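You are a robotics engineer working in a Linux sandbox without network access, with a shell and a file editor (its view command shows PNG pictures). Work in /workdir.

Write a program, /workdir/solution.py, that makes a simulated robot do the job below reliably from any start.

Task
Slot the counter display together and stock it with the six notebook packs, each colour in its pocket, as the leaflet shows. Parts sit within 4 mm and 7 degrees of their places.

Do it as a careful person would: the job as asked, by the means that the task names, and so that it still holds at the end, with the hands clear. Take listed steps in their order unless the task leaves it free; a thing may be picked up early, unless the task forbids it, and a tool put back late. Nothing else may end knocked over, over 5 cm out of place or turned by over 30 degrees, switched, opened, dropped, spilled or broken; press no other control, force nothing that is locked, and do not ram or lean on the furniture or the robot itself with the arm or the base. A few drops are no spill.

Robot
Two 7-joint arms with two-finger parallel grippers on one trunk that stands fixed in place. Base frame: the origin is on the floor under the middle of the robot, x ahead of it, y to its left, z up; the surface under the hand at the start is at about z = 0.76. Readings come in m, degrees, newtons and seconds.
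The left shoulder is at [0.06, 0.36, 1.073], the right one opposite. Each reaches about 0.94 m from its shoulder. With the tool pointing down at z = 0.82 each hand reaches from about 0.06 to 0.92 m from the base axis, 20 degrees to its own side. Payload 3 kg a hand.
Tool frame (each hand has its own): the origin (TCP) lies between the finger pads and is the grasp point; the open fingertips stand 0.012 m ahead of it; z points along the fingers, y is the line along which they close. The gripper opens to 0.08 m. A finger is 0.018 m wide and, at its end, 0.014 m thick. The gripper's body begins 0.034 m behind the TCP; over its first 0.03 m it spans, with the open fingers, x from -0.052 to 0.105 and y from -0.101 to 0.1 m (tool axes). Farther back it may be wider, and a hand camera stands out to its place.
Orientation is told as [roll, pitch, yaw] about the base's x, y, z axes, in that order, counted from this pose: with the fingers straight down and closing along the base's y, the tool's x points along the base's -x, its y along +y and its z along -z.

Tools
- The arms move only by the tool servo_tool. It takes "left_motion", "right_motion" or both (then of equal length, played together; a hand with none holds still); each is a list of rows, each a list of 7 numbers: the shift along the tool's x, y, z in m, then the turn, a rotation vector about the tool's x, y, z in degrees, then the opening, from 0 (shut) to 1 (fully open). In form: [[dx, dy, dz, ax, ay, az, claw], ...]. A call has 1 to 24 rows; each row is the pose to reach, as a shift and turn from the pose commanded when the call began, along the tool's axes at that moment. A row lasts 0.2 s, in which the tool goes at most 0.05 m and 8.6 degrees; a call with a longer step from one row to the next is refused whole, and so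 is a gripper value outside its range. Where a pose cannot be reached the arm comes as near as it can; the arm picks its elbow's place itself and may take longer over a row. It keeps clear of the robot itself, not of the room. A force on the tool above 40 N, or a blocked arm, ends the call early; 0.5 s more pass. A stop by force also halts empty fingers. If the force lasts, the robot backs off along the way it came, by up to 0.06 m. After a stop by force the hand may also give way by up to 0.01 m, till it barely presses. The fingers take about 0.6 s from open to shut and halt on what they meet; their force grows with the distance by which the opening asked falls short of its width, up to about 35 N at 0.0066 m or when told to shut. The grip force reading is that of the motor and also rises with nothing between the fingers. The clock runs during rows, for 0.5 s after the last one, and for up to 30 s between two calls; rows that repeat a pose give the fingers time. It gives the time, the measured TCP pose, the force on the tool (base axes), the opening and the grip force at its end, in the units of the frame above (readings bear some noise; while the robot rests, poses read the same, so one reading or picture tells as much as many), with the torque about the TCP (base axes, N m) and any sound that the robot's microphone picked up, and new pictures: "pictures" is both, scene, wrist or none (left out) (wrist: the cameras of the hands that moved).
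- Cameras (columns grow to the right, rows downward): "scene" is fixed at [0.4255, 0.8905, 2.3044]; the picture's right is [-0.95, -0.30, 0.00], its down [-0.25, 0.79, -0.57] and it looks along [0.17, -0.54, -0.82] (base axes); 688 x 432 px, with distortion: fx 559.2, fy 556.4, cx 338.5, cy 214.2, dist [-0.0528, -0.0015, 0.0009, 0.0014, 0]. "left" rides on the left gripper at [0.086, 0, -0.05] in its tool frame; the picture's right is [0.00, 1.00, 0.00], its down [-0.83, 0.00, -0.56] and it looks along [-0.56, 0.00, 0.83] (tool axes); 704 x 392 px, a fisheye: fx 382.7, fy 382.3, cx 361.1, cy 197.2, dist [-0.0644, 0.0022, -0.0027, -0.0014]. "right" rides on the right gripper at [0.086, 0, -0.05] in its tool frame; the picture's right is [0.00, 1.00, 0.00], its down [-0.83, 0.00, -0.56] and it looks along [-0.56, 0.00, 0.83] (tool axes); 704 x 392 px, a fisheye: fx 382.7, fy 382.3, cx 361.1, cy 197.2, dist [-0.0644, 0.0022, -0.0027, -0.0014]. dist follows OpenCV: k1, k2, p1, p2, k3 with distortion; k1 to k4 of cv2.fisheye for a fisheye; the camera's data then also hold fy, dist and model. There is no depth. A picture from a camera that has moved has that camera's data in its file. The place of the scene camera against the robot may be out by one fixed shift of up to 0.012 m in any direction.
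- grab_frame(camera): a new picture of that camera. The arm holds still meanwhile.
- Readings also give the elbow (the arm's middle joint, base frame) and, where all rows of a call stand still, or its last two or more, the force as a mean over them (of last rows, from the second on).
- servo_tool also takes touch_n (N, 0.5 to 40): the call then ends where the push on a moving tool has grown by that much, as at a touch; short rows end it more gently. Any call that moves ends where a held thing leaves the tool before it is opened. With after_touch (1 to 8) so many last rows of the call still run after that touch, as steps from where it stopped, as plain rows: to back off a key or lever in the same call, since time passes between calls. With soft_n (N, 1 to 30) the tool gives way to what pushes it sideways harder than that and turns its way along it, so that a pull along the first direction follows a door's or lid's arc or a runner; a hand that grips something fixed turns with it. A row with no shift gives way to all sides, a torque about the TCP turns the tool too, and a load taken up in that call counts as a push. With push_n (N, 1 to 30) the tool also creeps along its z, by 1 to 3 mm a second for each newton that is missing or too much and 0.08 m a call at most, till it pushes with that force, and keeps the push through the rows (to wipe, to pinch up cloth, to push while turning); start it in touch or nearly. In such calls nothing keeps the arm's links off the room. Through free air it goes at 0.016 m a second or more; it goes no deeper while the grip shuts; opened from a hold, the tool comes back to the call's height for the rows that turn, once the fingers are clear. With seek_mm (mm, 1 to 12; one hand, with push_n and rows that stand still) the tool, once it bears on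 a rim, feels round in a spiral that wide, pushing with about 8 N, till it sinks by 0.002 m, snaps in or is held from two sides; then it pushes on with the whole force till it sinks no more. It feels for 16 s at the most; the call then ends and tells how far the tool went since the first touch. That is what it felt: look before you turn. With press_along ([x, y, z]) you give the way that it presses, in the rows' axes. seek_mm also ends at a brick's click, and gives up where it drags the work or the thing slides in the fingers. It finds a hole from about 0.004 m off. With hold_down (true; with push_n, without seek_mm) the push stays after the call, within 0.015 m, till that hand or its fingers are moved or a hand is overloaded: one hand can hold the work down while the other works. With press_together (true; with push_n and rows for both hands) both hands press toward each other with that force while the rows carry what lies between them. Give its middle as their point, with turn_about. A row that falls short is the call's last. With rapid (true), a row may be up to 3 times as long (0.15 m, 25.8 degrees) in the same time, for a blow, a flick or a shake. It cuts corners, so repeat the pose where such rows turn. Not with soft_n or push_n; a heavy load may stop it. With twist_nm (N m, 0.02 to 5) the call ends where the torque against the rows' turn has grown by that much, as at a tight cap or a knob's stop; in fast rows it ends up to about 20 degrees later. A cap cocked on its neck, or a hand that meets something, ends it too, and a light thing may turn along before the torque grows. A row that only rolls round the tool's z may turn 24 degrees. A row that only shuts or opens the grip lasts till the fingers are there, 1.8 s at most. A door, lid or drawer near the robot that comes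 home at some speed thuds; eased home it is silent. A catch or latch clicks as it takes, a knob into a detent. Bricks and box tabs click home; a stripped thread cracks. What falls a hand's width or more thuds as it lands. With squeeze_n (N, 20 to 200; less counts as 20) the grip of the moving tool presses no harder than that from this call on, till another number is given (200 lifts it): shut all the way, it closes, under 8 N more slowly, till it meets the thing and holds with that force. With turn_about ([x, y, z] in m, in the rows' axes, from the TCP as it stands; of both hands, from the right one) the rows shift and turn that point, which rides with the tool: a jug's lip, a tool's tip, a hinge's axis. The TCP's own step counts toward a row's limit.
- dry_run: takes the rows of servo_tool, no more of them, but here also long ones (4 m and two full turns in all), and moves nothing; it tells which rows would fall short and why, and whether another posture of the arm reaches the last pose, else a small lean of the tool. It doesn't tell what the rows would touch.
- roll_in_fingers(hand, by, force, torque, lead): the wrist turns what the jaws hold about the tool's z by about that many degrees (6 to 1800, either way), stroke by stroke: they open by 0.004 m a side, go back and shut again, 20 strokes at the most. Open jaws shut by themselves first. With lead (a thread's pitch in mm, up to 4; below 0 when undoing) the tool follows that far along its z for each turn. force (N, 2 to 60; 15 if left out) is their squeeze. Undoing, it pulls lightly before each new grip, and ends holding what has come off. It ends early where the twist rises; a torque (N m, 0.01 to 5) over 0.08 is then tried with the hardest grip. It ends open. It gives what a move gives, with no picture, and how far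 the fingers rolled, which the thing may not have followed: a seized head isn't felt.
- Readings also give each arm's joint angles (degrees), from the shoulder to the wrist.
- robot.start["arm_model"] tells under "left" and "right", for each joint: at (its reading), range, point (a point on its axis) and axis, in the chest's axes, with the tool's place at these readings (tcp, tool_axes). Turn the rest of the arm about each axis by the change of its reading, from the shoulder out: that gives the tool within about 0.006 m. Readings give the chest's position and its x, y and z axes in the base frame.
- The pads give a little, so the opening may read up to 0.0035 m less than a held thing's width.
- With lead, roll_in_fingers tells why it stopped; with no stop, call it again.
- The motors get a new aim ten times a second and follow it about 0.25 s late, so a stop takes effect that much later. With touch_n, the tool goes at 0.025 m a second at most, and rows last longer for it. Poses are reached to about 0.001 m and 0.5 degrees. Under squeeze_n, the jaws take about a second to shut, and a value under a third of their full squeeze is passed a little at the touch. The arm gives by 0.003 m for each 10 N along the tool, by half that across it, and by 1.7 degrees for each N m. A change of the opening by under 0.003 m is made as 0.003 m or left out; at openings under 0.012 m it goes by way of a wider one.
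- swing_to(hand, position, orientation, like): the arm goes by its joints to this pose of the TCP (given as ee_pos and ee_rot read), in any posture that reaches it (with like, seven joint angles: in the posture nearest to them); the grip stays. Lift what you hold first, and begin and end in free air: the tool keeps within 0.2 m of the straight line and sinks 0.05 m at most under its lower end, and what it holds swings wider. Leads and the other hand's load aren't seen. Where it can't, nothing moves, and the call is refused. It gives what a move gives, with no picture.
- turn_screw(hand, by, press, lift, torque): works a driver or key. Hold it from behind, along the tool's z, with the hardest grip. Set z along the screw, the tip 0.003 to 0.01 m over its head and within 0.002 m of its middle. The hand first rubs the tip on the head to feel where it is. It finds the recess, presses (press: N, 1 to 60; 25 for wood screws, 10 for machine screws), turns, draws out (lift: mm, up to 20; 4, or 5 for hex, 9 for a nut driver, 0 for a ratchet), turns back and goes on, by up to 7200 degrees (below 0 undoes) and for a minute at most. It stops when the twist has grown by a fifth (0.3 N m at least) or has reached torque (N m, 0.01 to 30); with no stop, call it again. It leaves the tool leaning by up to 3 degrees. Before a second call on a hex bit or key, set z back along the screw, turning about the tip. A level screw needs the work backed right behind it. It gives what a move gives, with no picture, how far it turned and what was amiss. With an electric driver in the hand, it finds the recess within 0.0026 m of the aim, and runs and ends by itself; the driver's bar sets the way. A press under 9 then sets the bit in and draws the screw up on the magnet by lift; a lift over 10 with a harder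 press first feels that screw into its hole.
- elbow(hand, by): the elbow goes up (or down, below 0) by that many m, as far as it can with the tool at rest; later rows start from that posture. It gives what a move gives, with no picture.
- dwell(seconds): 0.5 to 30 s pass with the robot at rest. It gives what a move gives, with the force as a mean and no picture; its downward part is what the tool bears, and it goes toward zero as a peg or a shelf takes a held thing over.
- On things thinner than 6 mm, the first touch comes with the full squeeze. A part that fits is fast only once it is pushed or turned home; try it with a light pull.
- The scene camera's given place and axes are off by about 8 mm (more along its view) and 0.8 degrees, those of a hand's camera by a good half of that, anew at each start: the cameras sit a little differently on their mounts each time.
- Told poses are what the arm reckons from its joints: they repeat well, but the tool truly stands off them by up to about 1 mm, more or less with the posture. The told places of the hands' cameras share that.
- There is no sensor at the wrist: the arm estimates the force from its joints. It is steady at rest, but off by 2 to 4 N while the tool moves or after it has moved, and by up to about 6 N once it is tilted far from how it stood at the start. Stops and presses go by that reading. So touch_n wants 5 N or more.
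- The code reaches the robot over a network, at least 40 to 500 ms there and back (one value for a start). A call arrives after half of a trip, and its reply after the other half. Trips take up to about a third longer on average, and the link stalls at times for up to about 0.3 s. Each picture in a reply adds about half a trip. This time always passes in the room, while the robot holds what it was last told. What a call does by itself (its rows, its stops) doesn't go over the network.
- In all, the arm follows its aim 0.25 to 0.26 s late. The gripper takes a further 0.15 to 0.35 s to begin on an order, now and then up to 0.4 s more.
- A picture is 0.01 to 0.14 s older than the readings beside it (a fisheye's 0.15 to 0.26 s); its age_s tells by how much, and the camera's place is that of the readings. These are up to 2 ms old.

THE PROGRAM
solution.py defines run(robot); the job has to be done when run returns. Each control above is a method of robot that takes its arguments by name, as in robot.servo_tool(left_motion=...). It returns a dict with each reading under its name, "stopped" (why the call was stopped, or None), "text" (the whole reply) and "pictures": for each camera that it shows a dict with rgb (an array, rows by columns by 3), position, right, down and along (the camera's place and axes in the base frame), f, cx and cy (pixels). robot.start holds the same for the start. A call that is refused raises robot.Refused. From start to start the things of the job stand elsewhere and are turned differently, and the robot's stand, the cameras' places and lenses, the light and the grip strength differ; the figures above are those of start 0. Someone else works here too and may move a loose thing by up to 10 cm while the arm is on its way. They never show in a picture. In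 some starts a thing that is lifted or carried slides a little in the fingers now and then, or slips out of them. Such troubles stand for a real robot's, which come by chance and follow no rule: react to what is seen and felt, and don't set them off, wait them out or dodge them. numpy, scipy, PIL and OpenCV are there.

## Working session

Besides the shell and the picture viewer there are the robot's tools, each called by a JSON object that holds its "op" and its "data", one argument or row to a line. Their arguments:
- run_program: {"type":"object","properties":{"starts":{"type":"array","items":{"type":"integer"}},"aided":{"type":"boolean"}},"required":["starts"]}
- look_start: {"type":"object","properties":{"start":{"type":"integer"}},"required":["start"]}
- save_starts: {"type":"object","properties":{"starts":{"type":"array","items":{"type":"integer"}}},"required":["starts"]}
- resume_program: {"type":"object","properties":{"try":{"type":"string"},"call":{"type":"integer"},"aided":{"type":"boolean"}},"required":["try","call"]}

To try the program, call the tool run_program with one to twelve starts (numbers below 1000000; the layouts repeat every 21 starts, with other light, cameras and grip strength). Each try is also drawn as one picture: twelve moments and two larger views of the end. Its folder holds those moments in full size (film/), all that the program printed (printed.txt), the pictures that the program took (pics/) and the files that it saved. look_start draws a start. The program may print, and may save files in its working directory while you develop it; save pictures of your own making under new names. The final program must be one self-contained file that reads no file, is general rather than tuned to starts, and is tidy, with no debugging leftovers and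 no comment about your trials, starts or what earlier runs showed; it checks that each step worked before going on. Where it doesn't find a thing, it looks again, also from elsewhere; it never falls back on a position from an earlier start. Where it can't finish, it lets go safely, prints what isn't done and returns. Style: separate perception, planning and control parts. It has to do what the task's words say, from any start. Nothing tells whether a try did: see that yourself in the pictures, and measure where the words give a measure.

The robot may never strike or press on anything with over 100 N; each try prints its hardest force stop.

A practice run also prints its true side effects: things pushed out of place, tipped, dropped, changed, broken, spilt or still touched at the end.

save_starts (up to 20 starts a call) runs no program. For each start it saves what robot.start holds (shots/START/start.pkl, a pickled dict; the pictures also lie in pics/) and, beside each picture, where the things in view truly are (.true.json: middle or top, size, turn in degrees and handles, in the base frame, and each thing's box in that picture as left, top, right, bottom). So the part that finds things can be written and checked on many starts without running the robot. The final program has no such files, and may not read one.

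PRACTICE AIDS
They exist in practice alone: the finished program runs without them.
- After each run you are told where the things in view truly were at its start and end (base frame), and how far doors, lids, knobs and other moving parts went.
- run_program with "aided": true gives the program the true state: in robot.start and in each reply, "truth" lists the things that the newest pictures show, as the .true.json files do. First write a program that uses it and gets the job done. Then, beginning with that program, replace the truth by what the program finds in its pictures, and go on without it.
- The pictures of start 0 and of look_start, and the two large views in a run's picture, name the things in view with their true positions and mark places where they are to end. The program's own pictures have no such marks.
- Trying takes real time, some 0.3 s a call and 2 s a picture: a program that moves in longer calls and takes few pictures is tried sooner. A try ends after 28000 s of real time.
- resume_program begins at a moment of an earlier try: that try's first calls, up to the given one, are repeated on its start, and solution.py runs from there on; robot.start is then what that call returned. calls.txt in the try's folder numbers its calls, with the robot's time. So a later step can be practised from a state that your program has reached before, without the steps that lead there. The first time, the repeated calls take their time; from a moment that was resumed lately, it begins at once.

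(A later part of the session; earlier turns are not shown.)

```bash
cd /workdir && sed -n 340,670p src/e_job.py
```

```text
            spots = table_spots(riser.middle, (low - 0.115, high + 0.25))
            rooms = clearance([Body(riser.kind, np.eye(4))], spots, [*others, *frame, *zone])
            for margin, (spot, room) in itertools.product((0.05, 0.025), zip(spots, rooms)):
                if room >= margin and fine(Body(riser.kind, spot), others):
                    yield Goal(riser, spot, others)

        for _ in range(12):
            risers = [part for part, in table.loose if "riser" in part.kind
                      and not fine(part, table.scene(without=[part, *table.display]))]
            if not risers:
                return
            free = [riser for riser in risers if plan_grasp(riser, table.scene())]
            riser = max(free or risers, key=lambda body: body.middle[2])
            if not free and riser.pose[2, 2] > 0.99 and self.nudge(riser):
                continue
            goals = itertools.tee(itertools.islice(goals_for(riser), 40))
            goal = next(itertools.chain((goal for goal in goals[0] if plan_grasp(riser, table.scene(), goal)), goals[1]), None)
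            if goal is None:
                raise Trouble(f"there is no room for the {riser.name}")
            self.put_down(*self.pick(riser, goal))
        raise Trouble("the risers could not be set aside")

    def bring_plinth(self):
        """Slides the plinth to where both hands reach all of it, and turns it to face the robot."""
        table, plinth = self.table, self.table.display[0]
        self.site = plan_site(plinth, table.racked)
        for attempt in range(12):
            distance, angle = gap_between(plinth.pose, self.site)
            slack = 1 + attempt // 8
            if distance < slack * SITE_SHIFT and angle < slack * SITE_TURN:
                self.site = plinth.pose
                return
            self.clear_away(swept_by(plinth, self.site))
            if distance > SITE_SHIFT * (1 if angle < SITE_TURN else 1.6):
                self.drag_plinth()
            else:
                self.turn_plinth()
        raise Trouble("the plinth could not be brought within reach")

    def drag_plinth(self):
        display = self.table.display
        plan = plan_drag(display[0], self.site, self.table.scene(without=display))
        if plan is None:
            raise Trouble("no hand gets at the plinth")
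        self.drag(display, *plan, 15)

    def turn_plinth(self):
        arms, display = self.arms, self.table.display
        plan = plan_turn(display[0], self.site, self.table.scene(without=display))
        if plan is None:
            plan = plan_turn(display[0], self.site, self.table.racked)
            if plan is None:
                raise Trouble("there is no room to turn the plinth")
            hands = [body for grip in plan[0].values() for place in plan[1] for body in hand_bodies(place @ grip, 0)]
            self.clear_away(swept_by(display[0], self.site) + hands)
        grips, places = plan
        tools = {hand: places[0] @ grip for hand, grip in grips.items()}
        if not self.hover(tools, display):
            return
        down = {hand: [raised(tool, lift) for lift in np.linspace(0.045, 0, 10)] for hand, tool in tools.items()}
        if not arms.follow(down, touch_n=10):
            arms.carry_between([np.eye(4)] * 10)
            arms.carry_between([place @ inverse(places[0]) for place in places])
            place_bodies(display, places[-1])
            apart = unit(arms.tool("left")[:3, 3] - arms.tool("right")[:3, 3])
            arms.follow({hand: [pose(apart * SIDE[hand] * 0.008) @ arms.aim[hand]] * 2 for hand in HANDS})
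        self.rise_and_see(HANDS, display)

    def calibrate(self):
        plinth, views = self.table.display[0], []
        for hand in HANDS:
            for bearing, distance in ((0, 0.24), (85, 0.3), (160, 0.24), (60, 0.2)):
                views.append(self.look_at(hand, plinth.middle, (bearing, bearing - 20, bearing + 20),
                                          distances=distance + np.array([0, 0.04, 0.08, 0.14]), slants=((60, 0),)))
        self.locate(self.table.display, views)
        self.table.calibrate(views, [self.table.display])

    def fixtures(self, rack):
        """The things round a rack that cannot be set aside."""
        return [body for group in (self.table.display, *self.table.racks) if group is not rack for body in group]

    def slide_rack(self, rack, place):
        """Slides a rack over the table by one of the parts in it."""
        self.clear_away([Body(rack[0].kind, place)])
        hand = self.take(lambda: plan_handle(rack, place, self.table.scene(without=rack)), rack[0].name)
        motion = place @ inverse(rack[0].pose)
        self.arms.follow({hand: leg(hand, self.arms.aim[hand], motion @ self.arms.aim[hand], 0.005, 2)})
        move_bodies(rack, motion)
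        self.let_go(hand)

    def pull_rack(self, rack):
        place = plan_pull(rack, self.fixtures(rack))
        if place is not None:
            self.homes.setdefault(rack[0], rack[0].pose)
            self.slide_rack(rack, place)

    def return_racks(self):
        """A rack goes back as soon as its far parts are out."""
        for rack in self.table.racks[:2]:
            home = self.homes.get(rack[0], rack[0].pose)
            if rack[1:] and gap_between(rack[0].pose, home)[0] > 0.03 and all_handy(rack, home, self.fixtures(rack)):
                self.slide_rack(rack, home)

    # ---- Fitting a part

    def goal_for(self, part, step):
        table = self.table
        return Goal(part, table.display[0].pose @ step.place, table.scene(), POCKETED.get(part.kind, 0.0))

    def choose(self, step):
        """The handiest part for the step, brought within reach if need be."""
        table = self.table

        def cost(part):
            return cost_of(plan_grasp(part, table.scene(), self.goal_for(part, step)))

        parts = [part for part in table.scene(without=table.display) if part.name == step.name]
        part = min(parts, key=lambda part: (part.kind != "panel" and cost(part), part.middle[0]))
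        group = table.group_of(part)
        if part is group[0]:
            if cost(part) == np.inf:
                self.clear_away([])
        elif part.kind == "post":
            if group[0] not in self.homes and max(map(cost, group[1:])) == np.inf:
                self.pull_rack(group)
        elif cost(part) == np.inf and not all_handy([group[0], part], group[0].pose, self.fixtures(group)):
            self.pull_rack(group)
        return part

    def height_over(self, hand, place):
        """How high the held part is over that place on the plinth."""
        return (self.arms.tool(hand) - self.table.display[0].pose @ place @ self.held[hand].grip)[2, 3]

    def carry_over(self, hand, place, lift):
        return self.table.display[0].pose @ raised(place, lift) @ self.held[hand].grip

    def measure_hold(self, hand, watcher):
        """Measures how the part sits in the fingers and where the display stands, from the holding
        hand's view and the other's."""
        hold, views, tool = self.held[hand], [self.view(hand), watcher], self.arms.tool(hand)
        hold.part.pose = tool @ inverse(hold.grip)
        self.locate(self.table.display, views, 0.004)
        if not self.table.measure_held(views, hold.part, tool):
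            raise Trouble(f"the {hold.part.name} is not to be seen in the fingers")
        hold.grip = inverse(hold.part.pose) @ tool

    def align(self, hand, place, lift):
        """Brings the held part that high over its place, till the pictures show it there."""
        part = self.held[hand].part
        foot = np.outer((-0.5, 0.5), part.shape.size * EX)
        for _ in range(3):
            self.measure_hold(hand, self.view(OTHER[hand]))
            goal = self.table.display[0].pose @ raised(place, lift)
            miss = np.abs(apply(goal, foot) - apply(part.pose, foot))[:, :2].max()
            self.arms.settle(hand, goal @ self.held[hand].grip, apply(inverse(self.held[hand].grip), foot[1]))
            if miss < 0.0012:
                return

    def feel_length(self, hand, place):
        """Sets a post's foot on the plinth beside its hole, to feel how far it reaches out of the fingers."""
        height, beside = self.height_over(hand, place), pose((-0.4 * place[0, 3], 0, SLOT_DEPTH)) @ place
        self.arms.straight(hand, self.carry_over(hand, beside, height - SLOT_DEPTH))
        if self.lower(hand, self.height_over(hand, beside) + 0.02) > 0.002:
            self.held[hand].grip = raised(self.held[hand].grip, self.height_over(hand, beside))
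        self.arms.straight(hand, self.carry_over(hand, beside, 0.015), 0.01)

    def insert(self, hand, place):
        """Brings the held part into its place, as far down as the fingers have room."""
        table, hold = self.table, self.held[hand]
        part, plinth = hold.part, table.display[0]
        entering = entering_pose(part.kind, place)
        low = lift_for([Body(part.kind, np.eye(4))], plinth.pose @ entering, table.display, 0.004) + 0.003 * (part.kind == "post")
        high = low + 0.04
        self.go(hand, self.carry_over(hand, entering, high))
        bearings = {"panel": (70, 55, 85), "post": (100, 115, 85)}.get(part.kind, (45, 30, 60))
        watcher = self.look_at(OTHER[hand], apply(plinth.pose @ entering, (0, 0, low + 0.02)), bearings)
        for attempt in range(4):
            self.measure_hold(hand, self.view(OTHER[hand]) if attempt else watcher)
            if attempt and part.kind == "post":
                self.feel_length(hand, place)
            self.arms.straight(hand, self.carry_over(hand, entering, max(low, self.height_over(hand, entering))))
            descent = leg(hand, self.arms.aim[hand], self.carry_over(hand, entering, low), 0.005)
            if not self.arms.follow({hand: descent}, touch_n=8):
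                self.align(hand, entering, low)
                drop = lift_for(hand_movers(hold.gape), self.carry_over(hand, place, 0), table.display, 0.0015)
                if drop > POCKETED.get(part.kind, 0.0) + 0.004:
                    raise Trouble(f"the {part.name} has slid in the fingers")
                if part.kind == "panel":
                    self.slot_in(hand, entering, place)
                elif part.kind in POCKETED:
                    self.slide_in(hand, place, drop)
                else:
                    self.work_in(hand, place, drop)
                if self.height_over(hand, place) < max(drop + 0.003, SEATED):
                    return drop
            self.arms.straight(hand, raised(self.arms.aim[hand], high - self.height_over(hand, entering)), 0.01)
        raise Trouble(f"the {part.name} does not go in")

    def work_in(self, hand, place, drop):
        """Lowers the held part into its place. Where it catches, it is wiggled under a light push."""
        part = self.held[hand].part
        for _ in range(4):
            height = self.height_over(hand, place)
            self.lower(hand, height - (drop or -0.0035), 8, [height - NOTCH_ENTRY] * (part.kind in BOARD_HEIGHT))
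            height = self.height_over(hand, place)
            if height < max(drop + 0.003, SEATED):
                return
            self.arms.wiggle(hand, raised(self.table.display[0].pose @ place, height), 0.002)
            if not max(drop + 0.003, SEATED) < self.height_over(hand, place) < height - 0.002:
                return

    def slide_in(self, hand, place, drop):
        """A pocket's back wall is higher than its front: the part keeps off that wall till it is
        past its top, and then goes down close along it."""
        arms = self.arms
        if self.lower(hand, min(0.011, self.height_over(hand, place) - drop)) < 0.002:
            arms.follow({hand: [pose(self.table.display[0].pose[:3, 1] * 0.002) @ arms.aim[hand]] * 2})
            if self.height_over(hand, place) > drop + 0.001:
                self.work_in(hand, place, drop)

    def slot_in(self, hand, entering, place):
        """A panel's back corner finds the slot first; then its foot follows and is levelled."""
        arms, across = self.arms, self.table.display[0].pose[:3, 0]
        grip, deep = self.held[hand].grip, SLOT_DEPTH - 0.012
        for width in (0, 0.003, 0.0045):
            if self.height_over(hand, entering) > deep + 0.003:
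                if width:
                    sweep = [across * width * share - 0.001 * EZ for share in np.sin(np.linspace(0, 2 * np.pi, 21))]
                    arms.follow({hand: [pose(shift) @ arms.aim[hand] for shift in sweep]})
                self.lower(hand, self.height_over(hand, entering) - deep, 6)
        if self.height_over(hand, entering) <= deep + 0.003:
            level = arms.aim[hand] @ inverse(entering @ grip) @ place @ grip
            arms.follow({hand: leg(hand, arms.aim[hand], level, 0.002, 0.8)})
            self.lower(hand, self.height_over(hand, place) + 0.0035)

    def release(self, hand, place, drop):
        """Lets the part go in its place. Where it has a way to slide yet, the fingers guide it."""
        hold = self.held[hand]
        hold.part.pose = self.table.display[0].pose @ place
        self.table.display.append(hold.part)
        if drop:
            self.arms.set_opening(hand, hold.width + 0.003)
        self.let_go(hand)
        self.arms.set_opening(hand, FULL_OPENING)

    def check(self, step, views):
        """Measures where the step's part has come to stand on the display."""
        self.locate(self.table.display, views, 0.004)
        if not (self.table.measure_fitted(views, step.part) and self.table.sits(step.part, step.place)):
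            self.table.lose(step.part)
            raise Trouble(f"the {step.name} does not sit in its place")

    def fit(self, step):
        if step not in self.steps_left():
            return
        for hand in HANDS:
            if self.arms.wound_up(hand) and hand not in self.held:
                self.rest(hand)
        if step.part is None:
            step.part = self.choose(step)
        hand, place = self.pick(step.part, self.goal_for(step.part, step))
        place = inverse(self.table.display[0].pose) @ place
        self.release(hand, place, self.insert(hand, place))
        self.check(step, [self.view(hand), self.view(OTHER[hand])])

    # ---- The whole job

    def steps_left(self):
        return [step for step in self.steps if step.part not in self.table.display]

    def recover(self):
        """Brings hands and beliefs back in order after a step that went wrong."""
        table = self.table
        self.free_hands()
        for hand, hold in list(self.held.items()):
            if hold.part not in [step.part for step in self.steps]:
                self.put_aside(hand)
        for part in list(table.lost):
            steps = [step for step in self.steps_left() if step.name == part.name]
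            part.homes += [table.display[0].pose @ step.place for step in steps]
            self.search_for(part)
            for step in steps:
                if table.sits(part, step.place):
                    for other in steps:
                        other.part = part if other is step else None
                    table.remove(part)
                    table.display.append(part)

    def persist(self, action, *arguments):
        """Does one thing, with fresh attempts where it goes wrong."""
        for attempt in range(ATTEMPTS):
            try:
                if attempt:
                    self.recover()
                return action(*arguments)
            except Trouble as trouble:
                if attempt == ATTEMPTS - 1:
                    raise
                print(f"Trying again: {trouble}.")

    def work(self):
        for action in (self.survey, self.bring_plinth, self.calibrate):
            self.persist(action)
        while self.steps_left():
            self.persist(self.fit, self.steps_left()[0])
            self.persist(self.return_racks)

    def finish(self):
        """Puts down what is still held, and takes the hands clear."""
        with suppress(Trouble):
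            self.free_hands()
        for hand in HANDS:
            with suppress(Trouble):
                if hand in self.held:
                    self.put_aside(hand)
                self.rest(hand)


def run(robot):
    job = Job(robot)
    try:
        job.work()
        print("The display is built and stocked.")
    except Trouble as trouble:
        print(f"Giving up: {trouble}. Not in place: {', '.join(step.name for step in job.steps_left())}.")
    job.finish()
```

```bash
cd /workdir && cat build.py; ls dev runs | head -150; cat dev/tail.py 2>/dev/null | head -200
```

```text
#!/usr/bin/env python3
"""build.py final | build.py [key=value ...] [state=runs/.../state_xxx.pkl]"""
import sys, glob, base64, zlib, re
src = ''.join(open(f).read() for f in sorted(glob.glob('/workdir/src/[a-e]*_*.py')))
if sys.argv[1:] != ['final']:
    cfg = {}; exp = ''
    for a in sys.argv[1:]:
        k, v = a.split('=')
        if k == 'state':
            cfg['state'] = base64.b64encode(zlib.compress(open(v, 'rb').read())).decode()
            cfg['call'] = int(re.search(r'state_(\d+)', v).group(1)); cfg['skip'] = re.search(r'state_\d+_(survey|bring_plinth|calibrate|fit|lost)', v).group(1).replace('lost', 'fit'); print('resume at call', cfg['call'])
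        elif k == 'exp': exp = open(v).read()
        else: cfg[k] = eval(v)
    src += open('/workdir/dev/tail.py').read().replace('__HOOKS__', open('/workdir/dev/hooks.py').read()).replace('__CFG__', repr(cfg)) + exp
compile(src, 'solution.py', 'exec')
open('/workdir/solution.py', 'w').write(src)
print(len(src.splitlines()), 'lines')
dev:
L.sh
base.py
ev.sh
he0_left.npy
he0_right.npy
hooks.py
last.sh
lay.py
layouts.pkl
lib.py
m1.py
m2.py
m3.py
m4.py
m5.py
m6.py
m7.py
meas.py
mini.py
paper.py
pfit.py
pic.py
pp.sh
show.py
slips.py
sub.py
survey_old.py
t1.py
t10.py
t11.py
t12.py
t13.py
t14.py
t2.py
t3.py
t4.py
t5.py
t6.py
t7.py
t8.py
t9.py
tail.py
x_board.py
x_grip.py
x_press.py

runs:
002_start0
003_start0
004_start0
005_start0
005_start1
005_start12
005_start17
005_start4
005_start9
006_start0
007_start0
008_start0
009_start0
010_start0
011_start0
012_start0
013_start0
014_start0
015_start0
016_start0
017_start0
018_start0
019_start0
020_start0
021_start0
022_start0
023_start0
024_start0
025_start0
025_start1
025_start3
025_start4
025_start8
025_start9
026_start0
026_start10
026_start11
026_start13
026_start14
026_start2
026_start3
026_start4
026_start5
026_start6
026_start7
026_start9
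027_start15
027_start16
027_start18
027_start19
027_start20
027_start22
027_start28
027_start33


# ---------------- DEV TAIL ----------------
import pickle as _pk, base64 as _b64, time as _tm, traceback as _tb, zlib as _zl
np.set_printoptions(precision=4, suppress=True, linewidth=220)
_CFG = __CFG__
_S = dict(n=0, t=0.0, truth={}, job=None, k=0, shots={})
def _log(*a):
    line = ' '.join(map(str, (f"[{_S['n']:4d} {_S['t']:6.1f}]", *a))); open('log.txt', 'a').write(line + '\n'); _S['last'] = line[-160:]
def _fmt(T):
    e = Rotation.from_matrix(T[:3, :3]).as_euler('xyz', degrees=True)
    return '(%.1f %.1f %.1f | %.2f %.2f %.2f)' % (*(T[:3, 3] * 1e3), *e)
def _d(a, b):
    s = pose_step(inverse(a) @ b)
    return '(%.2f %.2f %.2f | %.2f %.2f %.2f)' % (*(s[:3] * 1e3), *s[3:])
class _Robot:
    def __init__(s, r): s.r = r; s.start = r.start; s.Refused = r.Refused; _S['t'] = r.start['time_s']
    def __getattr__(s, name):
        f = getattr(s.r, name)
        def g(**kw):
            _S['n'] += 1
            out = f(**kw); _S['t'] = out.get('time_s', _S['t'])
            if out.get('truth'): _S['truth'] = out['truth']
            if name != 'grab_frame':
                hs = [h for h in HANDS if h + '_motion' in kw or kw.get('hand') == h]
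                snd = [l for l in out.get('text', '').split('\n') if 'sound' in l.lower() or 'heard' in l.lower() or 'fell short' in l.lower()]
                if 'push_n' in kw and _CFG.get('pushtext'): _log(out['text'][:400])
                if out.get('stopped') or snd or 'push_n' in kw or _CFG.get('verbose') or 'touch_n' in kw:
                    _log('   .', name, {k: v for k, v in kw.items() if 'motion' not in k}, 'STOP ' + str(out['stopped']).replace('the force on the tool changed by as much as was asked', 'touch').replace('stopped in ', '').replace("; the commanded pose now lies on the row's line, as far along as the tool got", '')[:_CFG.get('stoplen', 60)] if out.get('stopped') else '', *snd,
                         *[f"{h[0]} {np.array(out[h + '_ee_pos'])} F{out[h + '_contact_force']} w{out[h + '_gripper_width']}" for h in hs])
            return out
        return g
def _overlay(view, bodies, scene, sc=1.5):
    im = cv2.resize(np.ascontiguousarray(view.rgb[:, :, ::-1]), None, fx=sc, fy=sc, interpolation=cv2.INTER_CUBIC)
    for l in outlines([view], bodies, scene, 300):
        for (u, v), o in zip(view.project(l.points), l.borne_out()):
            cv2.circle(im, (int(((u + .5) * sc - .5) * 16), int(((v + .5) * sc - .5) * 16)), 14, (0, 255, 0) if o else (255, 0, 255), -1, cv2.LINE_AA, 4)
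    return np.ascontiguousarray(im[::-1, ::-1])
def _save(tag, views, bodies, scene, force=False):
    if not (_CFG.get('overlays') or force): return
    ims = [_overlay(v, bodies, scene, 1.5 if len(views) < 3 else 1) for v in views[:8]]
    nc = 1 if len(ims) < 3 else 2
    while len(ims) % nc: ims.append(ims[0] * 0)
    _S['k'] += 1
    cv2.imwrite(f"o{_S['n']:04d}_{_S['k']:03d}_{tag.replace(' ', '_')}.jpg", np.vstack([np.hstack(ims[i:i + nc]) for i in range(0, len(ims), nc)]))
def _wrap(cls, name, before=None, after=None):
    f = getattr(cls, name)
    def g(self, *a, **k):
        ctx = before(self, *a, **k) if before else None
        r = f(self, *a, **k)
        if after: after(self, ctx, r, *a, **k)
        return r
    setattr(cls, name, g)
__HOOKS__
class _P(_pk.Pickler):
    def persistent_id(s, o):
        if isinstance(o, Shape): return 'S' + next((k for k, v in SHAPES.items() if v is o), 'post')
        if isinstance(o, _Robot): return 'R'
        if isinstance(o, type) and o.__name__ in globals() and globals()[o.__name__] is o and o.__module__ == __name__: return 'C' + o.__name__
        return None
    def reducer_override(s, o):
        if type(o).__module__ == __name__ and not isinstance(o, (type, Shape, _Robot)) and hasattr(o, '__dict__'):
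            import copyreg
            return copyreg._reconstructor, (type(o), object, None), {k: v for k, v in o.__dict__.items() if k != 'state'}
        return NotImplemented
class _U(_pk.Unpickler):
    def persistent_load(s, i): return SHAPES[i[1:]] if i[0] == 'S' else _S['robot'] if i == 'R' else globals()[i[1:]]
def _dump(job, tag):
    with open(f"state_{_S['n']:04d}_{tag.replace(' ', '_')}.pkl", 'wb') as f: _P(f).dump(job)
_run = run
def run(robot):
    import io
    _S['robot'] = robot = _Robot(robot)
    if _CFG.get('state'):
        job = _U(io.BytesIO(_zl.decompress(_b64.b64decode(_CFG['state'])))).load()
        job.arms.state = robot.start; _S['n'] = _CFG['call']
        def init(self, robot): self.__dict__.update(job.__dict__)
        Job.__init__ = init
    t = _tm.process_time()
    try: _run(robot)
    except _Done: _log('DEV STOP')
    except Exception: _log('EXC', '\n'.join(l for l in _tb.format_exc().split('\n') if ('File' in l and not l.endswith(' in g')) or l[:1] not in ' ')[-700:])
    print(_S.get('last', ''))
    _log('end; cpu %.0f' % (_tm.process_time() - t))
    if _CFG.get('shots'): _pk.dump(_S['shots'], open('shots.pkl', 'wb'))
```

```bash
cd /workdir && cat dev/lib.py dev/sub.py dev/ev.sh dev/L.sh dev/pic.py dev/paper.py dev/pp.sh; nproc; free -g
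```

```text
import sys, pickle, time, glob
import numpy as np
np.set_printoptions(precision=4,suppress=True,linewidth=200)
src="".join(open(f).read() for f in sorted(glob.glob("/workdir/src/[a-e]*_*.py")))
exec(compile(src,'solution','exec'))
def mkview(p,mount=np.eye(4)):
    T=np.eye(4); T[:3,3],T[:3,:3]=p['ee']; far=pose((0,0,5))
    h=p['hand']; o='left' if h=='right' else 'right'
    return View(p,h,mount,{h:T,o:far},{h:p['width'],o:0.08})
def overlay(view,bodies,scene,sc=2,crop=None,match=True):
    im=cv2.resize(np.ascontiguousarray(view.rgb[:,:,::-1]),None,fx=sc,fy=sc,interpolation=cv2.INTER_CUBIC)
    for l in outlines([view],bodies,scene,2000):
        px=view.project(l.points); ok=l.borne_out()
        for (u,v),o in zip(px,ok):
            cv2.circle(im,(int(((u+.5)*sc-.5)*16),int(((v+.5)*sc-.5)*16)),14,(0,255,0) if o else (255,0,255),-1,cv2.LINE_AA,4)
    return np.ascontiguousarray(im[::-1,::-1])
def mosaic(ims,nc,fn='/workdir/v/a.png'):
    ims=list(ims)
    while len(ims)%nc: ims.append(ims[0]*0)
    cv2.imwrite(fn,np.vstack([np.hstack(ims[i:i+nc]) for i in range(0,len(ims),nc)]))
def at(kind,contents,place):
    g=loaded(kind,contents); place_bodies(g,place); return g
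import json, os
_CAM=np.eye(4); _CAM[:3,:3]=np.array([[0,1,0],[-0.829,0,-0.559],[-0.559,0,0.829]]).T; _CAM[:3,3]=[0.086,0,-0.05]; _CAM=rigid(_CAM)
class _U(pickle.Unpickler):
    def persistent_load(s,i): return SHAPES[i[1:]] if i[0]=='S' else None if i=='R' else globals()[i[1:]]
def rundir(run): return sorted(glob.glob(f'/workdir/runs/{run}*'))[0]
def load_state(run,call):
    fs=sorted(glob.glob(rundir(run)+'/state_*.pkl')); f=[x for x in fs if int(os.path.basename(x)[6:10])<=call][-1]
    return _U(open(f,'rb')).load()
def picfile(run,call):
    d=rundir(run)
    files=sorted((f for f in glob.glob(d+'/pics/*.png') if not os.path.basename(f).startswith('000_')),key=lambda f:int(os.path.basename(f).split('_')[0]))
    grabs=[int(l.split()[0]) for l in open(d+'/calls.txt') if 'grab_frame' in l]
    return files[-len(grabs):][int(np.argmin([abs(g-call) for g in grabs]))]
def view_of(run,call,mounts,width=0.08):
    f=picfile(run,call); p=json.load(open(f[:-4]+'.json')); p['rgb']=cv2.imread(f)[:,:,::-1].copy()
    h='left' if 'left' in os.path.basename(f) else 'right'; T=np.eye(4); T[:3,:3]=np.array([p['right'],p['down'],p['along']]).T; T[:3,3]=p['position']
    return View(p,h,mounts[h],{h:rigid(T)@inverse(_CAM),OTHER[h]:pose((0,0,5))},{h:width,OTHER[h]:0.08})
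def fmt(T):
    e=Rotation.from_matrix(T[:3,:3]).as_euler('xyz',degrees=True); return '(%.1f %.1f %.1f | %.2f %.2f %.2f)'%(*(T[:3,3]*1e3),*e)
def dd(a,b):
    s=pose_step(inverse(a)@b); return '(%.2f %.2f %.2f | %.2f %.2f %.2f)'%(*(s[:3]*1e3),*s[3:])
def grabs(run,a,b): return [int(l.split()[0]) for l in open(rundir(run)+'/calls.txt') if 'grab_frame' in l and a<int(l.split()[0])<=b]
def stages(run): return [(int(os.path.basename(f)[6:10]),os.path.basename(f)[11:-4]) for f in sorted(glob.glob(rundir(run)+'/state_*.pkl'))]
T='/workdir/src/bc_table.py'
A,B,S,C,D,J=['/workdir/src/'+n+'.py' for n in ('a_model','b_perception','bb_search','c_planning','d_control','e_job')]
def sub(f, a, b):
    s=open(f).read(); assert s.count(a)==1, (f,a,s.count(a)); open(f,'w').write(s.replace(a,b))
def between(f, a, b, new):
    s=open(f).read(); assert s.count(a)==1,(a,s.count(a)); i=s.index(a); j=s.index(b,i) if b else len(s); open(f,'w').write(s[:i]+new+s[j:])
# usage: ev.sh RUNPREFIX [width]  -> notable events of each start
for d in /workdir/runs/$1_*; do echo "## $(basename $d)"; grep -E "RECOVER|SLIP|FAIL|EXC|Error|Trouble:|limit|again|False|nudge|end;|DEV|GAVE|LOST|FOUND" $d/log.txt | sed 's/  */ /g; s/servo_tool //; s/the commanded pose is now the measured one//' | cut -c1-${2:-170}; done
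# usage: L.sh RUN START from to [width]
awk -v a=$3 -v b=$4 '{n=substr($0,2,4)+0} n>=a && n<=b' /workdir/runs/$1_start$2/log.txt | sed 's/  */ /g; s/servo_tool //; s/touch_n/t/; s/(the readings are from after the stop)//' | cut -c1-${5:-200}
"""pic.py RUN out.png call [call ...]  -> montage of the pictures that these grab_frame calls took (wrist pictures turned upright)"""
import sys, glob, os, cv2, numpy as np
run, out, calls = sys.argv[1], sys.argv[2], [int(c) for c in sys.argv[3:]]
d = glob.glob(f'/workdir/runs/{run}*')[0]
files = sorted((f for f in glob.glob(d + '/pics/*.png') if not os.path.basename(f).startswith('000_')), key=lambda f: int(os.path.basename(f).split('_')[0]))
grabs = [int(l.split()[0]) for l in open(d + '/calls.txt') if 'grab_frame' in l]
files = files[-len(grabs):]
ims = []
for c in calls:
    i = int(np.argmin([abs(g - c) for g in grabs])); im = cv2.imread(files[i]); print(grabs[i], files[i])
    if 'scene' not in files[i]: im = np.ascontiguousarray(im[::-1, ::-1])
    ims.append(cv2.resize(im, (704, 392)))
nc = 1 if len(ims) == 1 else 2
while len(ims) % nc: ims.append(ims[0] * 0)
cv2.imwrite(out, np.vstack([np.hstack(ims[i:i + nc]) for i in range(0, len(ims), nc)]))
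# kinematic dry run of the whole job with perfect perception
exec(open('/workdir/dev/lib.py').read())
LAY=pickle.load(open('/workdir/dev/layouts.pkl','rb'))
for s,p in {0:(.8946,-.356,-87),1:(.970,-.366,-99),9:(.933,-.388,-115),6:(.90,-.40,-110),15:(.93,-.40,-80),19:(.91,-.43,-100)}.items(): LAY[s]['post stand']=pose((*p[:2],.76),p[2])
class Fake:
    class Refused(Exception): pass
    def __init__(s,st):
        s.start=st; s.T={h:pose(st[h+'_ee_pos'])@DOWN for h in HANDS}; s.w={h:.08 for h in HANDS}; s.n=0; s.rows=0; s.pics=0; s.worst=(1,''); s.grab={}
    def servo_tool(s,**kw):
        s.n+=1
        for h in HANDS:
            rows=kw.get(h+'_motion')
            if rows:
                P=[s.T[h]]+[s.T[h]@step_pose(r[:6]) for r in rows]; s.rows+=len(rows)
                for a,b in zip(P,P[1:]):
                    d,an=gap_between(a,b); assert d<=.05 and an<=8.6,(d,an)
                    W=Wrist(h,b)
                    for bad,tag in ((W.stretch>.7145,'REACH'),(abs(W.twist)>162,'TWIST'),(tilt_of(b)>25 and not (W.bend<145 and W.roll<min(140,6*W.bend)),'BEND')):
                        if bad and log[-1:]!=[tag]: log.append(tag)
                s.T[h]=rigid(P[-1]); s.w[h]=rows[-1][6]*.08
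                if h in s.grab: s.w[h]=max(s.w[h],s.grab[h])
                if h in job.held: s.w[h]=max(s.w[h],job.held[h].width)
        if s.n>12:
            c=clearance(hand_movers(.08),inverse(s.T['right'])@s.T['left'],hand_movers(.08))[0]
            if c<.02: log.append('HANDS%.0f'%(c*1e3))
        out={'stopped':None}
        for h in HANDS:
            out.update({h+'_ee_pos':s.T[h][:3,3],h+'_ee_rot':Rotation.from_matrix((s.T[h]@DOWN)[:3,:3]).as_euler('xyz',degrees=True),h+'_gripper_width':s.w[h],h+'_contact_force':[0,0,10],h+'_joint angles':[0]*7})
        return out
def view(self,hand): fake.pics+=1; return None
Handling.view=view
def read(self,views):
    for g in [self.display,*self.racks]: place_bodies(g,L[g[0].kind])
    self.loose=[[Body(*r)] for r in L['risers']]
    for p,c in zip(self.racks[1][1:],['red','purple','pink','blue','orange','green']): p.name=c+' pack'
Table.read=read; Table.calibrate=lambda *a:None; Table.confirm=Table.measure_part=Table.measure_held=Table.measure_offered=lambda *a,**k:True
co=Handling.close_on
def close_on(self,g):
    part=g.part; fake.grab={g.hand:g.width}; r=co(self,g); fake.grab={}
    pt=tilt_of(part.pose@g.grip); cam=apply(g.grip,CAMERA_IN_TOOL)
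    log.append(f"{part.name.replace(' ','')[:6]}:{g.hand[0]}{g.grip[0,3]*1e3:.0f}d{g.depth*1e3:.0f}"+(f"p{pt:.0f}{'u' if cam[2]>g.grip[2,3]+.045 else 'd'}" if pt>1 else '')+(f"c{g.cost:.1f}" if g.cost>1.5 or part.kind=='post' else ''))
    return r
Handling.close_on=close_on
pr=Job.slide_rack
def pull(self,r,g): log.append('S%.0f/%.0f['%(gap_between(g,r[0].pose)[0]*1e3,gap_between(g,r[0].pose)[1])); pr(self,r,g); log.append(']')
Job.slide_rack=pull
dp=Handling.drag
def drag(self,g,h,t,n): log.append('d%s%d'%(h[0],len(t))); dp(self,g,h,t,n)
Handling.drag=drag
lo=Handling.lower
Handling.lower=lambda self,h,d,*a: (lo(self,h,d,*a)+(0.004 if d==0.012 else 0))
pt=plan_turn
def plan_turn(*a):
    r=pt(*a); log.append('turn%.0f'%turn_to(r[1][0],r[1][-1]) if r else 'NOTURN'); return r
nu=Handling.nudge
def nudge(self,r): b=r.pose; k=nu(self,r); log.append('NUDGE%.0f'%(gap_between(b,r.pose)[0]*1e3)); return k
Handling.nudge=nudge
ho=Handling.hand_over
def hand_over(self,*a): log.append('OVER'); ho(self,*a)
Handling.hand_over=hand_over
rl=Job.release
def release(self,h,p,d):
    if d: log.append('v%.0f'%(d*1e3))
    rl(self,h,p,d)
Job.release=release
ro=route
def route(*a):
    p,r=ro(*a)
    if r<.001: log.append('room%.0f'%(r*1e3))
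    return p,r
ATTEMPTS=1
def setup(s):
    global L,fake,job,log
    L=LAY[s]; fake=Fake(pickle.load(open(f'/workdir/shots/{s}/start.pkl','rb'))); job=Job(fake); log=[]
if __name__=='__main__':
  for s in map(int,sys.argv[1:]):
    setup(s); t=time.time()
    try: job.work(); job.finish()
    except Trouble as e: log.append('TROUBLE '+str(e))
    print(s,job.site[:2,3],' '.join(log),f'| {fake.n} calls {fake.pics} pics {time.time()-t:.0f}s',flush=True)
cd /workdir/dev
F='s/panel:l57d40/P/g; s/lowris/lr/g; s/tallri/tr/g; s/ calls.*pics//; s/priceb/b1/; s/lowboa/b2/; s/highbo/b3/; s/tallbo/b4/; s/header/H/g; s/bluepa/k1/; s/orange/k2/; s/redpac/k3/; s/greenp/k4/; s/pinkpa/k5/; s/purple/k6/'
(python paper.py 0 1 2 3 4 5 6 7 8 9 > /tmp/p1 2>&1 &  python paper.py 10 11 12 13 14 15 16 17 18 19 >/tmp/p2 2>&1; wait); cat /tmp/p1 /tmp/p2 | sed -e "$F" | cut -c1-560
2
               total        used        free      shared  buff/cache   available
Mem:               3           0           3           0           0           3
Swap:              0           0           0
```

```bash
cd /workdir && cat dev/hooks.py; ls runs/027_start33 | head -50; bash dev/ev.sh 027 200 | head -120
```

```text
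class _Done(BaseException): pass
def _rel(tb, p): return _fmt(inverse(tb.display[0].pose) @ p.pose)
_wrap(Table, 'read', None, lambda s, c, r, views: (_log('read ->', r, *[f"\n      {g[0].kind} {_fmt(g[0].pose)} sup {support(views, g, s.scene()):.2f}" for g in s.groups], [p.name for p in s.racks[1][1:]]), _save('read', views, s.scene(), s.scene(), r is not None)))
_wrap(Table, 'calibrate', None, lambda s, c, r, views, groups: (_log('mounts', *[_d(np.eye(4), s.mounts[h]) for h in HANDS], 'plinth', _fmt(s.display[0].pose)), len(groups) == 1 and _save('calib', views, groups[0], s.scene())))
_wrap(Table, 'confirm', lambda s, v, g, *a, **k: g[0].pose, lambda s, c, r, views, g, *a, **k: ((not r or gap_between(c, g[0].pose)[0] > 0.001) and _log('  confirm', g[0].kind, r, _d(c, g[0].pose), 'sup %.2f' % support(views, g, s.scene())), not r and _save('NOconfirm ' + g[0].kind, views, g, s.scene(), True)))
_wrap(Table, 'find_again', lambda s, v, g: g[0].pose, lambda s, c, r, views, g: (_log('  find_again', g[0].kind, r, _d(c, g[0].pose)), _save('again ' + g[0].kind, views, g, s.scene(), True)))
_wrap(Table, 'find_lost', lambda s, v, p, near: _dump(_S['job'], 'lost'), lambda s, c, r, views, p, near: (_log('  FOUND' if r else '  NOT FOUND', p.name, len(views), _fmt(p.pose), 'rel', _rel(s, p), 'sup %.2f' % support(views, [p], s.scene())), _save('lost ' + p.name, views, [p], s.scene(), True)))
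_wrap(Table, 'measure_part', lambda s, v, p, *a, **k: p.pose, lambda s, c, r, views, p, *a, **k: (_log('  part', p.name, r, _d(c, p.pose), 'sup %.2f' % support(views, [p], s.scene())), _save('part ' + p.name, views, [p], s.scene(), not r)))
_wrap(Table, 'measure_held', lambda s, v, p, *a, **k: (p.pose, s.display[0].pose), lambda s, c, r, views, p, *a, **k: (_log('  held', r, 'moved', _d(c[0], p.pose), 'disp', _d(c[1], s.display[0].pose), 'rel', _rel(s, p), 'sup', *['%.2f' % support([v], [p], [*s.scene(), p]) for v in views]), _save('held ' + p.name, views, [p, *s.display], [*s.scene(), p], not r)))
_wrap(Table, 'measure_offered', lambda s, v, p, *a, **k: p.pose, lambda s, c, r, views, p, *a, **k: (_log('  offered', r, 'moved', _d(c, p.pose), 'sup', *['%.2f' % support([v], [p], [*s.scene(), p]) for v in views]), _save('offered ' + p.name, views, [p], [*s.scene(), p], True)))
def _stage(name):
    def before(s, *a, **k):
        tag = name + (' ' + a[0].name if a else '')
        _S['stage'] = _S.get('stage', 0) + 1; _S['job'] = s
        _dump(s, tag); _log('=====', tag)
        if _S['stage'] > _CFG.get('stages', 99): raise _Done()
    _wrap(Job, name, before)
    f = getattr(Job, name)
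    def g(s, *a, **k):
        _S['job'] = s
        if _CFG.get('skip') and name != _CFG['skip']: return
        _CFG['skip'] = None
        return f(s, *a, **k)
    setattr(Job, name, g)
for _n in ('survey', 'bring_plinth', 'calibrate', 'fit'): _stage(_n)
_wrap(Handling, 'close_on', None, lambda s, c, r, g: _log(' close_on', g.part.name, g.hand, _fmt(g.grip @ DOWN), 'tool', _fmt(g.part.pose @ g.grip @ DOWN), r, 'w', s.arms.opening(g.hand)))
_wrap(Handling, 'lower', None, lambda s, c, r, h, d, *a: _log('  lower %.1f left %.1f' % (d * 1e3, r * 1e3)))
_wrap(Handling, 'drag', lambda s, g, h, t, n: _log(' drag', g[0].kind, h, len(t), _fmt(t[0] @ DOWN), _fmt(t[-1] @ DOWN)), lambda s, c, r, g, *a: _log(' dragged to', _fmt(g[0].pose)))
_wrap(Job, 'turn_plinth', lambda s: _log(' turn'), lambda s, c, r, *a: _log(' turned to', _fmt(s.table.display[0].pose)))
_wrap(Job, 'slide_rack', lambda s, r, g: _log(' slide', r[0].kind, _d(r[0].pose, g)))
_wrap(Handling, 'nudge', lambda s, r: _log(' nudge', r.kind, _fmt(r.pose)))
_wrap(Handling, 'hand_over', lambda s, h, g: _log(' HANDOVER from', h))
_wrap(Handling, 'put_down', lambda s, h, p: _log(' put_down', s.held[h].part.name, _fmt(p)))
_travel = Arms.travel
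def _trav(s, hand, path, *a, **k):
    start = s.aim[hand]; q = s.state[hand + '_joint angles']
    try: return _travel(s, hand, path, *a, **k)
    except Trouble as e:
        w = Wrist(hand, path[-1])
        if 'lost what' not in str(e): _log('TRAVEL FAIL', hand, _fmt(start @ DOWN), '->', _fmt(path[-1] @ DOWN), 'at', _fmt(s.tool(hand) @ DOWN), 'q', q, '->', s.state[hand + '_joint angles'], 'wrist %.3f tw %.0f bend %.0f roll %.0f' % (w.stretch, w.twist, w.bend, w.roll), 'other', _fmt(s.tool(OTHER[hand]) @ DOWN), 'elbows', s.state['left_elbow'], s.state['right_elbow'], 'WHY', s.state['text'][:300].replace('\n', ' '))
        raise
Arms.travel = _trav
_wrap(Job, 'insert', None, lambda s, c, r, h, place: _log(' inserted, height %.1f drop %.1f' % (s.height_over(h, place) * 1e3, r * 1e3)))
_wrap(Arms, 'unwind', lambda s, h, t: (s.state[h + '_joint angles'], _S['t']), lambda s, c, r, h, t: _log('  unwind', h, c[0], '->', s.state[h + '_joint angles'], '%.1fs' % (_S['t'] - c[1])))
_ti = Trouble.__init__
def _tinit(s, *a): _ti(s, *a); _log('  Trouble:', *a)
Trouble.__init__ = _tinit
_wrap(Job, 'recover', lambda s: _log('RECOVER'))
def _lose(s, part):
    if part not in s.lost:
        _log('SLIP/LOST', part.name, _fmt(part.pose)); _S['robot'].grab_frame(camera='scene')
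_wrap(Table, 'lose', _lose)
_wrap(Handling, 'lift_out', lambda s, h: _log(' lift', s.held[h].part.name, h))
if _CFG.get('goon'):
    _persist = Job.persist
    def _pers(s, action, *a):
        try: return _persist(s, action, *a)
        except Trouble as e:
            if not a: raise
            _log('GAVE UP on', a[0].name, e); _S['robot'].grab_frame(camera='scene')
            s.finish(); s.steps.remove(a[0]); s.table.lost = []
    Job.persist = _pers
if 'attempts' in _CFG: ATTEMPTS = _CFG['attempts']
calls.txt
film
film.png
log.txt
o0028_001_NOconfirm_low_riser.jpg
o0043_002_lost_low_riser.jpg
o0049_003_lost_low_riser.jpg
o0051_004_NOconfirm_low_riser.jpg
o0066_005_lost_low_riser.jpg
o0070_006_NOconfirm_low_riser.jpg
o0086_007_lost_low_riser.jpg
o0092_008_lost_low_riser.jpg
o0094_009_NOconfirm_low_riser.jpg
o0108_010_lost_low_riser.jpg
o0111_011_NOconfirm_low_riser.jpg
o0125_012_lost_low_riser.jpg
o0142_013_NOconfirm_low_riser.jpg
o0155_014_lost_low_riser.jpg
o0348_015_NOconfirm_board_rack.jpg
o0352_016_again_board_rack.jpg
o0355_017_again_board_rack.jpg
o1146_018_part_header.jpg
o1160_019_NOconfirm_plinth.jpg
o1160_020_lost_header.jpg
o1166_021_NOconfirm_plinth.jpg
o1166_022_lost_header.jpg
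o1179_023_NOconfirm_plinth.jpg
o1179_024_lost_header.jpg
o1185_025_lost_header.jpg
o1197_026_lost_header.jpg
o1222_027_part_header.jpg
o1236_028_NOconfirm_plinth.jpg
o1236_029_lost_header.jpg
pics
printed.txt
solution.py
state_0000_survey.pkl
state_0014_bring_plinth.pkl
state_0043_lost.pkl
state_0049_lost.pkl
state_0066_lost.pkl
state_0086_lost.pkl
state_0092_lost.pkl
state_0108_lost.pkl
state_0125_lost.pkl
state_0155_lost.pkl
state_0201_calibrate.pkl
state_0221_fit_panel.pkl
state_0263_fit_panel.pkl
state_0314_fit_panel.pkl
## 027_start15
[ 193 400.0] close_on panel left (56.7 0.0 125.0 | 0.00 0.00 -180.00) tool (842.3 221.3 890.9 | 2.40 -0.01 98.05) False w 0.0154
[ 196 403.9] confirm board rack False (0.00 0.00 0.00 | 0.00 -0.00 -0.00) sup 0.44
[ 201 417.4] find_again board rack True (0.42 2.93 -0.00 | -0.00 -0.00 0.38)
[ 204 427.5] confirm board rack False (-0.00 0.00 0.00 | 0.00 0.00 0.00) sup 0.37
[ 208 437.0] find_again board rack True (0.26 2.88 -0.00 | -0.00 -0.00 -0.09)
[ 211 447.3] confirm board rack False (-0.00 0.00 0.00 | 0.00 0.00 -0.00) sup 0.35
[ 215 456.8] find_again board rack True (0.67 -0.96 -0.00 | -0.00 0.00 -0.14)
[ 803 1392.5] end; cpu 122
## 027_start16
[ 335 645.5] close_on tall board left (-35.0 0.0 107.0 | 0.00 0.00 0.00) tool (860.2 275.7 872.7 | -4.45 -0.00 -94.08) False w 0.0148
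[ 335 645.5] Trouble: the tall board cannot be gripped where it is
[ 335 645.5] RECOVER
[ 339 650.9] Trouble: the tall board cannot be gripped where it is
[ 339 650.9] RECOVER
[ 341 653.4] Trouble: the tall board cannot be gripped where it is
[ 341 653.4] RECOVER
[ 343 655.9] Trouble: the tall board cannot be gripped where it is
[ 343 655.9] GAVE UP on tall board the tall board cannot be gripped where it is
[ 752 1286.4] Trouble: the post does not go in
[ 752 1286.4] RECOVER
[ 827 1390.0] Trouble: the post does not go in
[ 827 1390.0] RECOVER
[ 931 1532.3] Trouble: the post does not go in
[ 931 1532.3] RECOVER
[1038 1679.0] end; cpu 139
## 027_start18
[ 39 107.6] nudge tall riser (585.0 -259.1 760.0 | -0.00 0.00 76.36)
[ 351 672.2] . {'touch_n': 8} STOP row 8 (left hand): the force on the tool passed its limit at 68 N (the readings are from after the stop); the commanded l [0.422 0.2447 0.802 ] F[-0.2, -1.9, 3.2] w0
[ 352 673.8] close_on low riser left (-15.0 0.0 29.0 | 0.00 0.00 0.00) tool (422.5 245.3 789.0 | 0.00 0.00 0.40) False w 0.0409
[ 356 683.0] confirm low riser False (0.00 -0.00 0.00 | -0.00 -0.00 0.00) sup 0.00
[ 356 683.0] SLIP/LOST low riser (437.5 245.4 760.0 | 0.00 0.00 0.40)
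[ 371 709.6] FOUND low riser 4 (389.9 269.5 759.4 | -0.38 -0.23 0.69) rel (-237.2 -145.9 -0.6 | -0.38 -0.23 90.79) sup 0.83
[ 706 1274.5] Trouble: the purple pack does not go in
[ 706 1274.5] RECOVER
[ 871 1557.3] end; cpu 136
## 027_start19
[ 338 667.5] close_on tall board left (-35.0 0.0 107.0 | 0.00 0.00 0.00) tool (852.0 244.8 872.8 | -4.33 0.01 -95.93) False w 0.015
[ 338 667.5] Trouble: the tall board cannot be gripped where it is
[ 338 667.5] RECOVER
[ 342 672.5] Trouble: the tall board cannot be gripped where it is
[ 342 672.5] RECOVER
[ 344 675.1] Trouble: the tall board cannot be gripped where it is
[ 344 675.1] RECOVER
[ 346 677.6] Trouble: the tall board cannot be gripped where it is
[ 346 677.6] GAVE UP on tall board the tall board cannot be gripped where it is
[ 802 1438.3] end; cpu 112
## 027_start20
[ 223 444.4] Trouble: the panel does not go in
[ 223 444.4] RECOVER
[ 429 774.0] nudge low riser (515.0 272.1 760.0 | 0.00 0.00 90.00)
[ 436 790.8] . {'push_n': 6} STOP row 8 (left hand): the force on the tool passed its limit at 54 N (the readings are from after the stop); the commanded l [0.515 0.3069 0.8021] F[-0.3, -0.4, -1.2] w0
[ 438 792.2] nudge low riser (518.8 290.5 760.0 | -0.00 -0.00 90.14)
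[ 444 800.6] . {'push_n': 6} STOP row 8 (left hand): the force on the tool passed its limit at 40 N (the readings are from after the stop); the commanded l [0.5198 0.3221 0.8022] F[-1.2, -0.9, 1.5] w0
[ 446 802.0] nudge low riser (522.0 308.7 760.0 | -0.00 -0.00 89.94)
[ 452 810.9] . {'push_n': 6} STOP row 9 (left hand): the force on the tool passed its limit at 42 N (the readings are from after the stop); the commanded l [0.5225 0.3517 0.8022] F[-0.9, 0.2, 4.9] w0.
[ 454 812.3] nudge low riser (525.7 334.5 760.0 | -0.00 -0.00 89.11)
[ 462 823.4] nudge low riser (529.5 379.5 760.0 | -0.00 -0.00 88.64)
[ 488 868.9] confirm board rack False (0.00 0.00 -0.00 | 0.00 -0.00 0.00) sup 0.64
[ 491 873.5] find_again board rack True (-1.10 0.72 -0.00 | -0.00 -0.00 0.21)
[ 508 901.6] close_on tall board left (-35.0 0.0 107.0 | 0.00 0.00 0.00) tool (839.6 310.6 873.0 | -0.15 0.00 -91.04) False w 0.0149
[ 511 904.9] confirm board rack False (0.00 0.00 0.00 | 0.00 -0.00 -0.00) sup 0.54
[ 514 909.0] find_again board rack True (0.02 -1.24 0.00 | 0.00 0.00 -0.00)
[ 520 919.3] close_on tall board left (-58.0 0.0 107.0 | 0.00 0.00 0.00) tool (838.9 326.7 873.0 | 1.16 -0.01 -91.25) False w 0.0149
[ 729 1245.2] Trouble: the tall riser does not go in
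[ 729 1245.2] RECOVER
[ 791 1341.2] Trouble: the tall riser does not go in
[ 791 1341.2] RECOVER
[1009 1674.7] close_on post right (0.0 0.0 225.5 | 0.00 36.00 0.00) tool (946.1 -350.5 991.3 | -2.65 35.97 158.12) False w 0.0251
[1171 1921.5] end; cpu 157
## 027_start22
[ 35 89.0] close_on low riser left (0.0 0.0 29.0 | 0.00 0.00 -180.00) tool (563.2 71.4 789.0 | -0.00 0.00 -83.54) False w 0.0407
[ 39 99.7] confirm low riser False (-0.00 -0.00 0.00 | -0.00 0.00 -0.00) sup 0.04
[ 39 99.7] SLIP/LOST low riser (563.2 71.4 760.0 | 0.00 0.00 96.46)
[ 54 127.9] FOUND low riser 4 (553.9 147.1 759.2 | -0.85 0.56 96.34) rel (-239.1 -208.1 -0.8 | -0.85 0.56 -175.97) sup 0.90
[ 73 169.3] . {'push_n': 15} STOP row 6 (right hand): the force on the tool passed its limit at 40 N (the readings are from after the stop); the commanded r [ 0.6824 -0.0763 0.7976] F[-1.1, 0.3, 1.4] 
[ 97 207.3] . {'push_n': 15} STOP row 22 (right hand): the force on the tool passed its limit at 40 N (the readings are from after the stop); the commande r [ 0.4601 -0.0385 0.7982] F[0.0, 0.0, 1.9] w
[ 892 1475.3] end; cpu 130
## 027_start28
[ 603 1015.3] close_on green pack right (34.0 0.0 123.0 | 0.00 -15.00 -180.00) tool (825.3 -522.3 889.0 | 0.06 -15.00 90.70) False w 0.0346
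[ 611 1030.2] close_on green pack right (34.0 0.0 123.0 | 0.00 15.00 0.00) tool (825.1 -521.9 889.0 | -0.03 15.00 -89.16) False w 0.0346
[ 619 1045.0] close_on green pack right (34.0 0.0 123.0 | 0.00 -15.00 -180.00) tool (825.4 -522.4 889.0 | 0.05 -15.00 90.78) False w 0.0346
[ 619 1045.0] Trouble: the green pack cannot be gripped where it is
[ 619 1045.0] RECOVER
[ 622 1048.6] Trouble: the green pack cannot be gripped where it is
[ 622 1048.6] RECOVER
[ 624 1051.0] Trouble: the green pack cannot be gripped where it is
[ 624 1051.0] RECOVER
[ 626 1053.4] Trouble: the green pack cannot be gripped where it is
[ 626 1053.4] GAVE UP on green pack the green pack cannot be gripped where it is
[ 801 1338.0] end; cpu 113
## 027_start33
[ 28 87.8] confirm low riser False (0.00 0.00 -0.00 | 0.00 -0.00 -0.00) sup 0.04
[ 28 87.8] SLIP/LOST low riser (543.9 189.3 760.0 | 0.00 0.00 74.77)
[ 43 120.1] NOT FOUND low riser 4 (543.9 189.3 760.0 | 0.00 0.00 74.77) rel (-101.9 -268.2 0.0 | 0.00 0.00 174.87) sup 0.21
[ 49 136.6] FOUND low riser 6 (544.9 188.1 759.9 | 0.39 -0.19 75.22) rel (-105.4 -266.5 -0.1 | 0.39 -0.19 175.60) sup 0.68
[ 51 146.8] confirm low riser False (-0.05 -0.10 0.13 | -0.39 0.19 -0.00) sup 0.09
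[ 51 146.8] SLIP/LOST low riser (545.0 188.0 760.0 | 0.00 -0.00 75.22)
[ 66 176.1] FOUND low riser 4 (548.5 191.3 760.3 | -0.75 -0.88 75.33) rel (-100.1 -267.6 0.3 | -0.75 -0.88 176.55) sup 0.68
[ 70 191.3] confirm low riser False (-0.24 0.20 -0.33 | 0.75 0.88 -0.00) sup 0.28
[ 70 191.3] SLIP/LOST low riser (548.3 191.2 760.0 | -0.00 -0.00 75.32)
[ 86 223.8] NOT FOUND low riser 4 (548.3 191.2 760.0 | -0.00 -0.00 75.32) rel (-104.1 -264.6 0.0 | -0.00 -0.00 175.48) sup 0.41
[ 92 241.9] FOUND low riser 6 (546.0 189.2 760.3 | 1.45 0.06 75.36) rel (-107.0 -266.4 0.3 | 1.45 0.06 175.58) sup 0.59
[ 94 252.0] confirm low riser False (0.02 -0.39 -0.32 | -1.45 -0.06 0.00) sup 0.18
[ 94 252.0] SLIP/LOST low riser (546.4 189.1 760.0 | 0.00 0.00 75.36)
[ 108 279.4] FOUND low riser 4 (548.6 191.1 760.1 | -0.46 -0.79 75.35) rel (-102.3 -267.9 0.1 | -0.46 -0.79 175.99) sup 0.68
[ 111 293.4] confirm low riser False (-0.21 0.12 -0.07 | 0.46 0.79 -0.00) sup 0.26
[ 111 293.4] SLIP/LOST low riser (548.5 190.9 760.0 | -0.00 -0.00 75.34)
[ 125 321.0] FOUND low riser 4 (550.4 188.6 756.4 | -3.33 0.43 75.75) rel (-102.0 -262.1 -3.6 | -3.33 0.43 175.88) sup 0.56
[ 142 364.7] confirm low riser False (0.00 -0.00 0.00 | -0.00 -0.00 -0.00) sup 0.04
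[ 142 364.7] SLIP/LOST low riser (559.4 51.5 760.0 | 0.00 0.00 166.22)
[ 155 387.6] FOUND low riser 4 (559.5 50.3 754.4 | -0.05 -1.01 166.13) rel (31.6 -234.3 -5.6 | -0.05 -1.01 -93.65) sup 0.63
[ 348 791.1] confirm board rack False (-0.00 -0.00 -0.00 | -0.00 0.00 0.00) sup 0.22
[ 352 804.3] find_again board rack False (0.00 0.00 0.00 | 0.00 0.00 0.00)
[ 355 811.2] find_again board rack True (-1.62 19.45 -0.00 | -0.00 -0.00 0.76)
[ 603 1248.0] Trouble: the low riser could not be gripped
[ 603 1248.0] RECOVER
[ 625 1303.5] Trouble: the low riser could not be gripped
[ 625 1303.5] RECOVER
[ 646 1357.6] Trouble: the low riser could not be gripped
```

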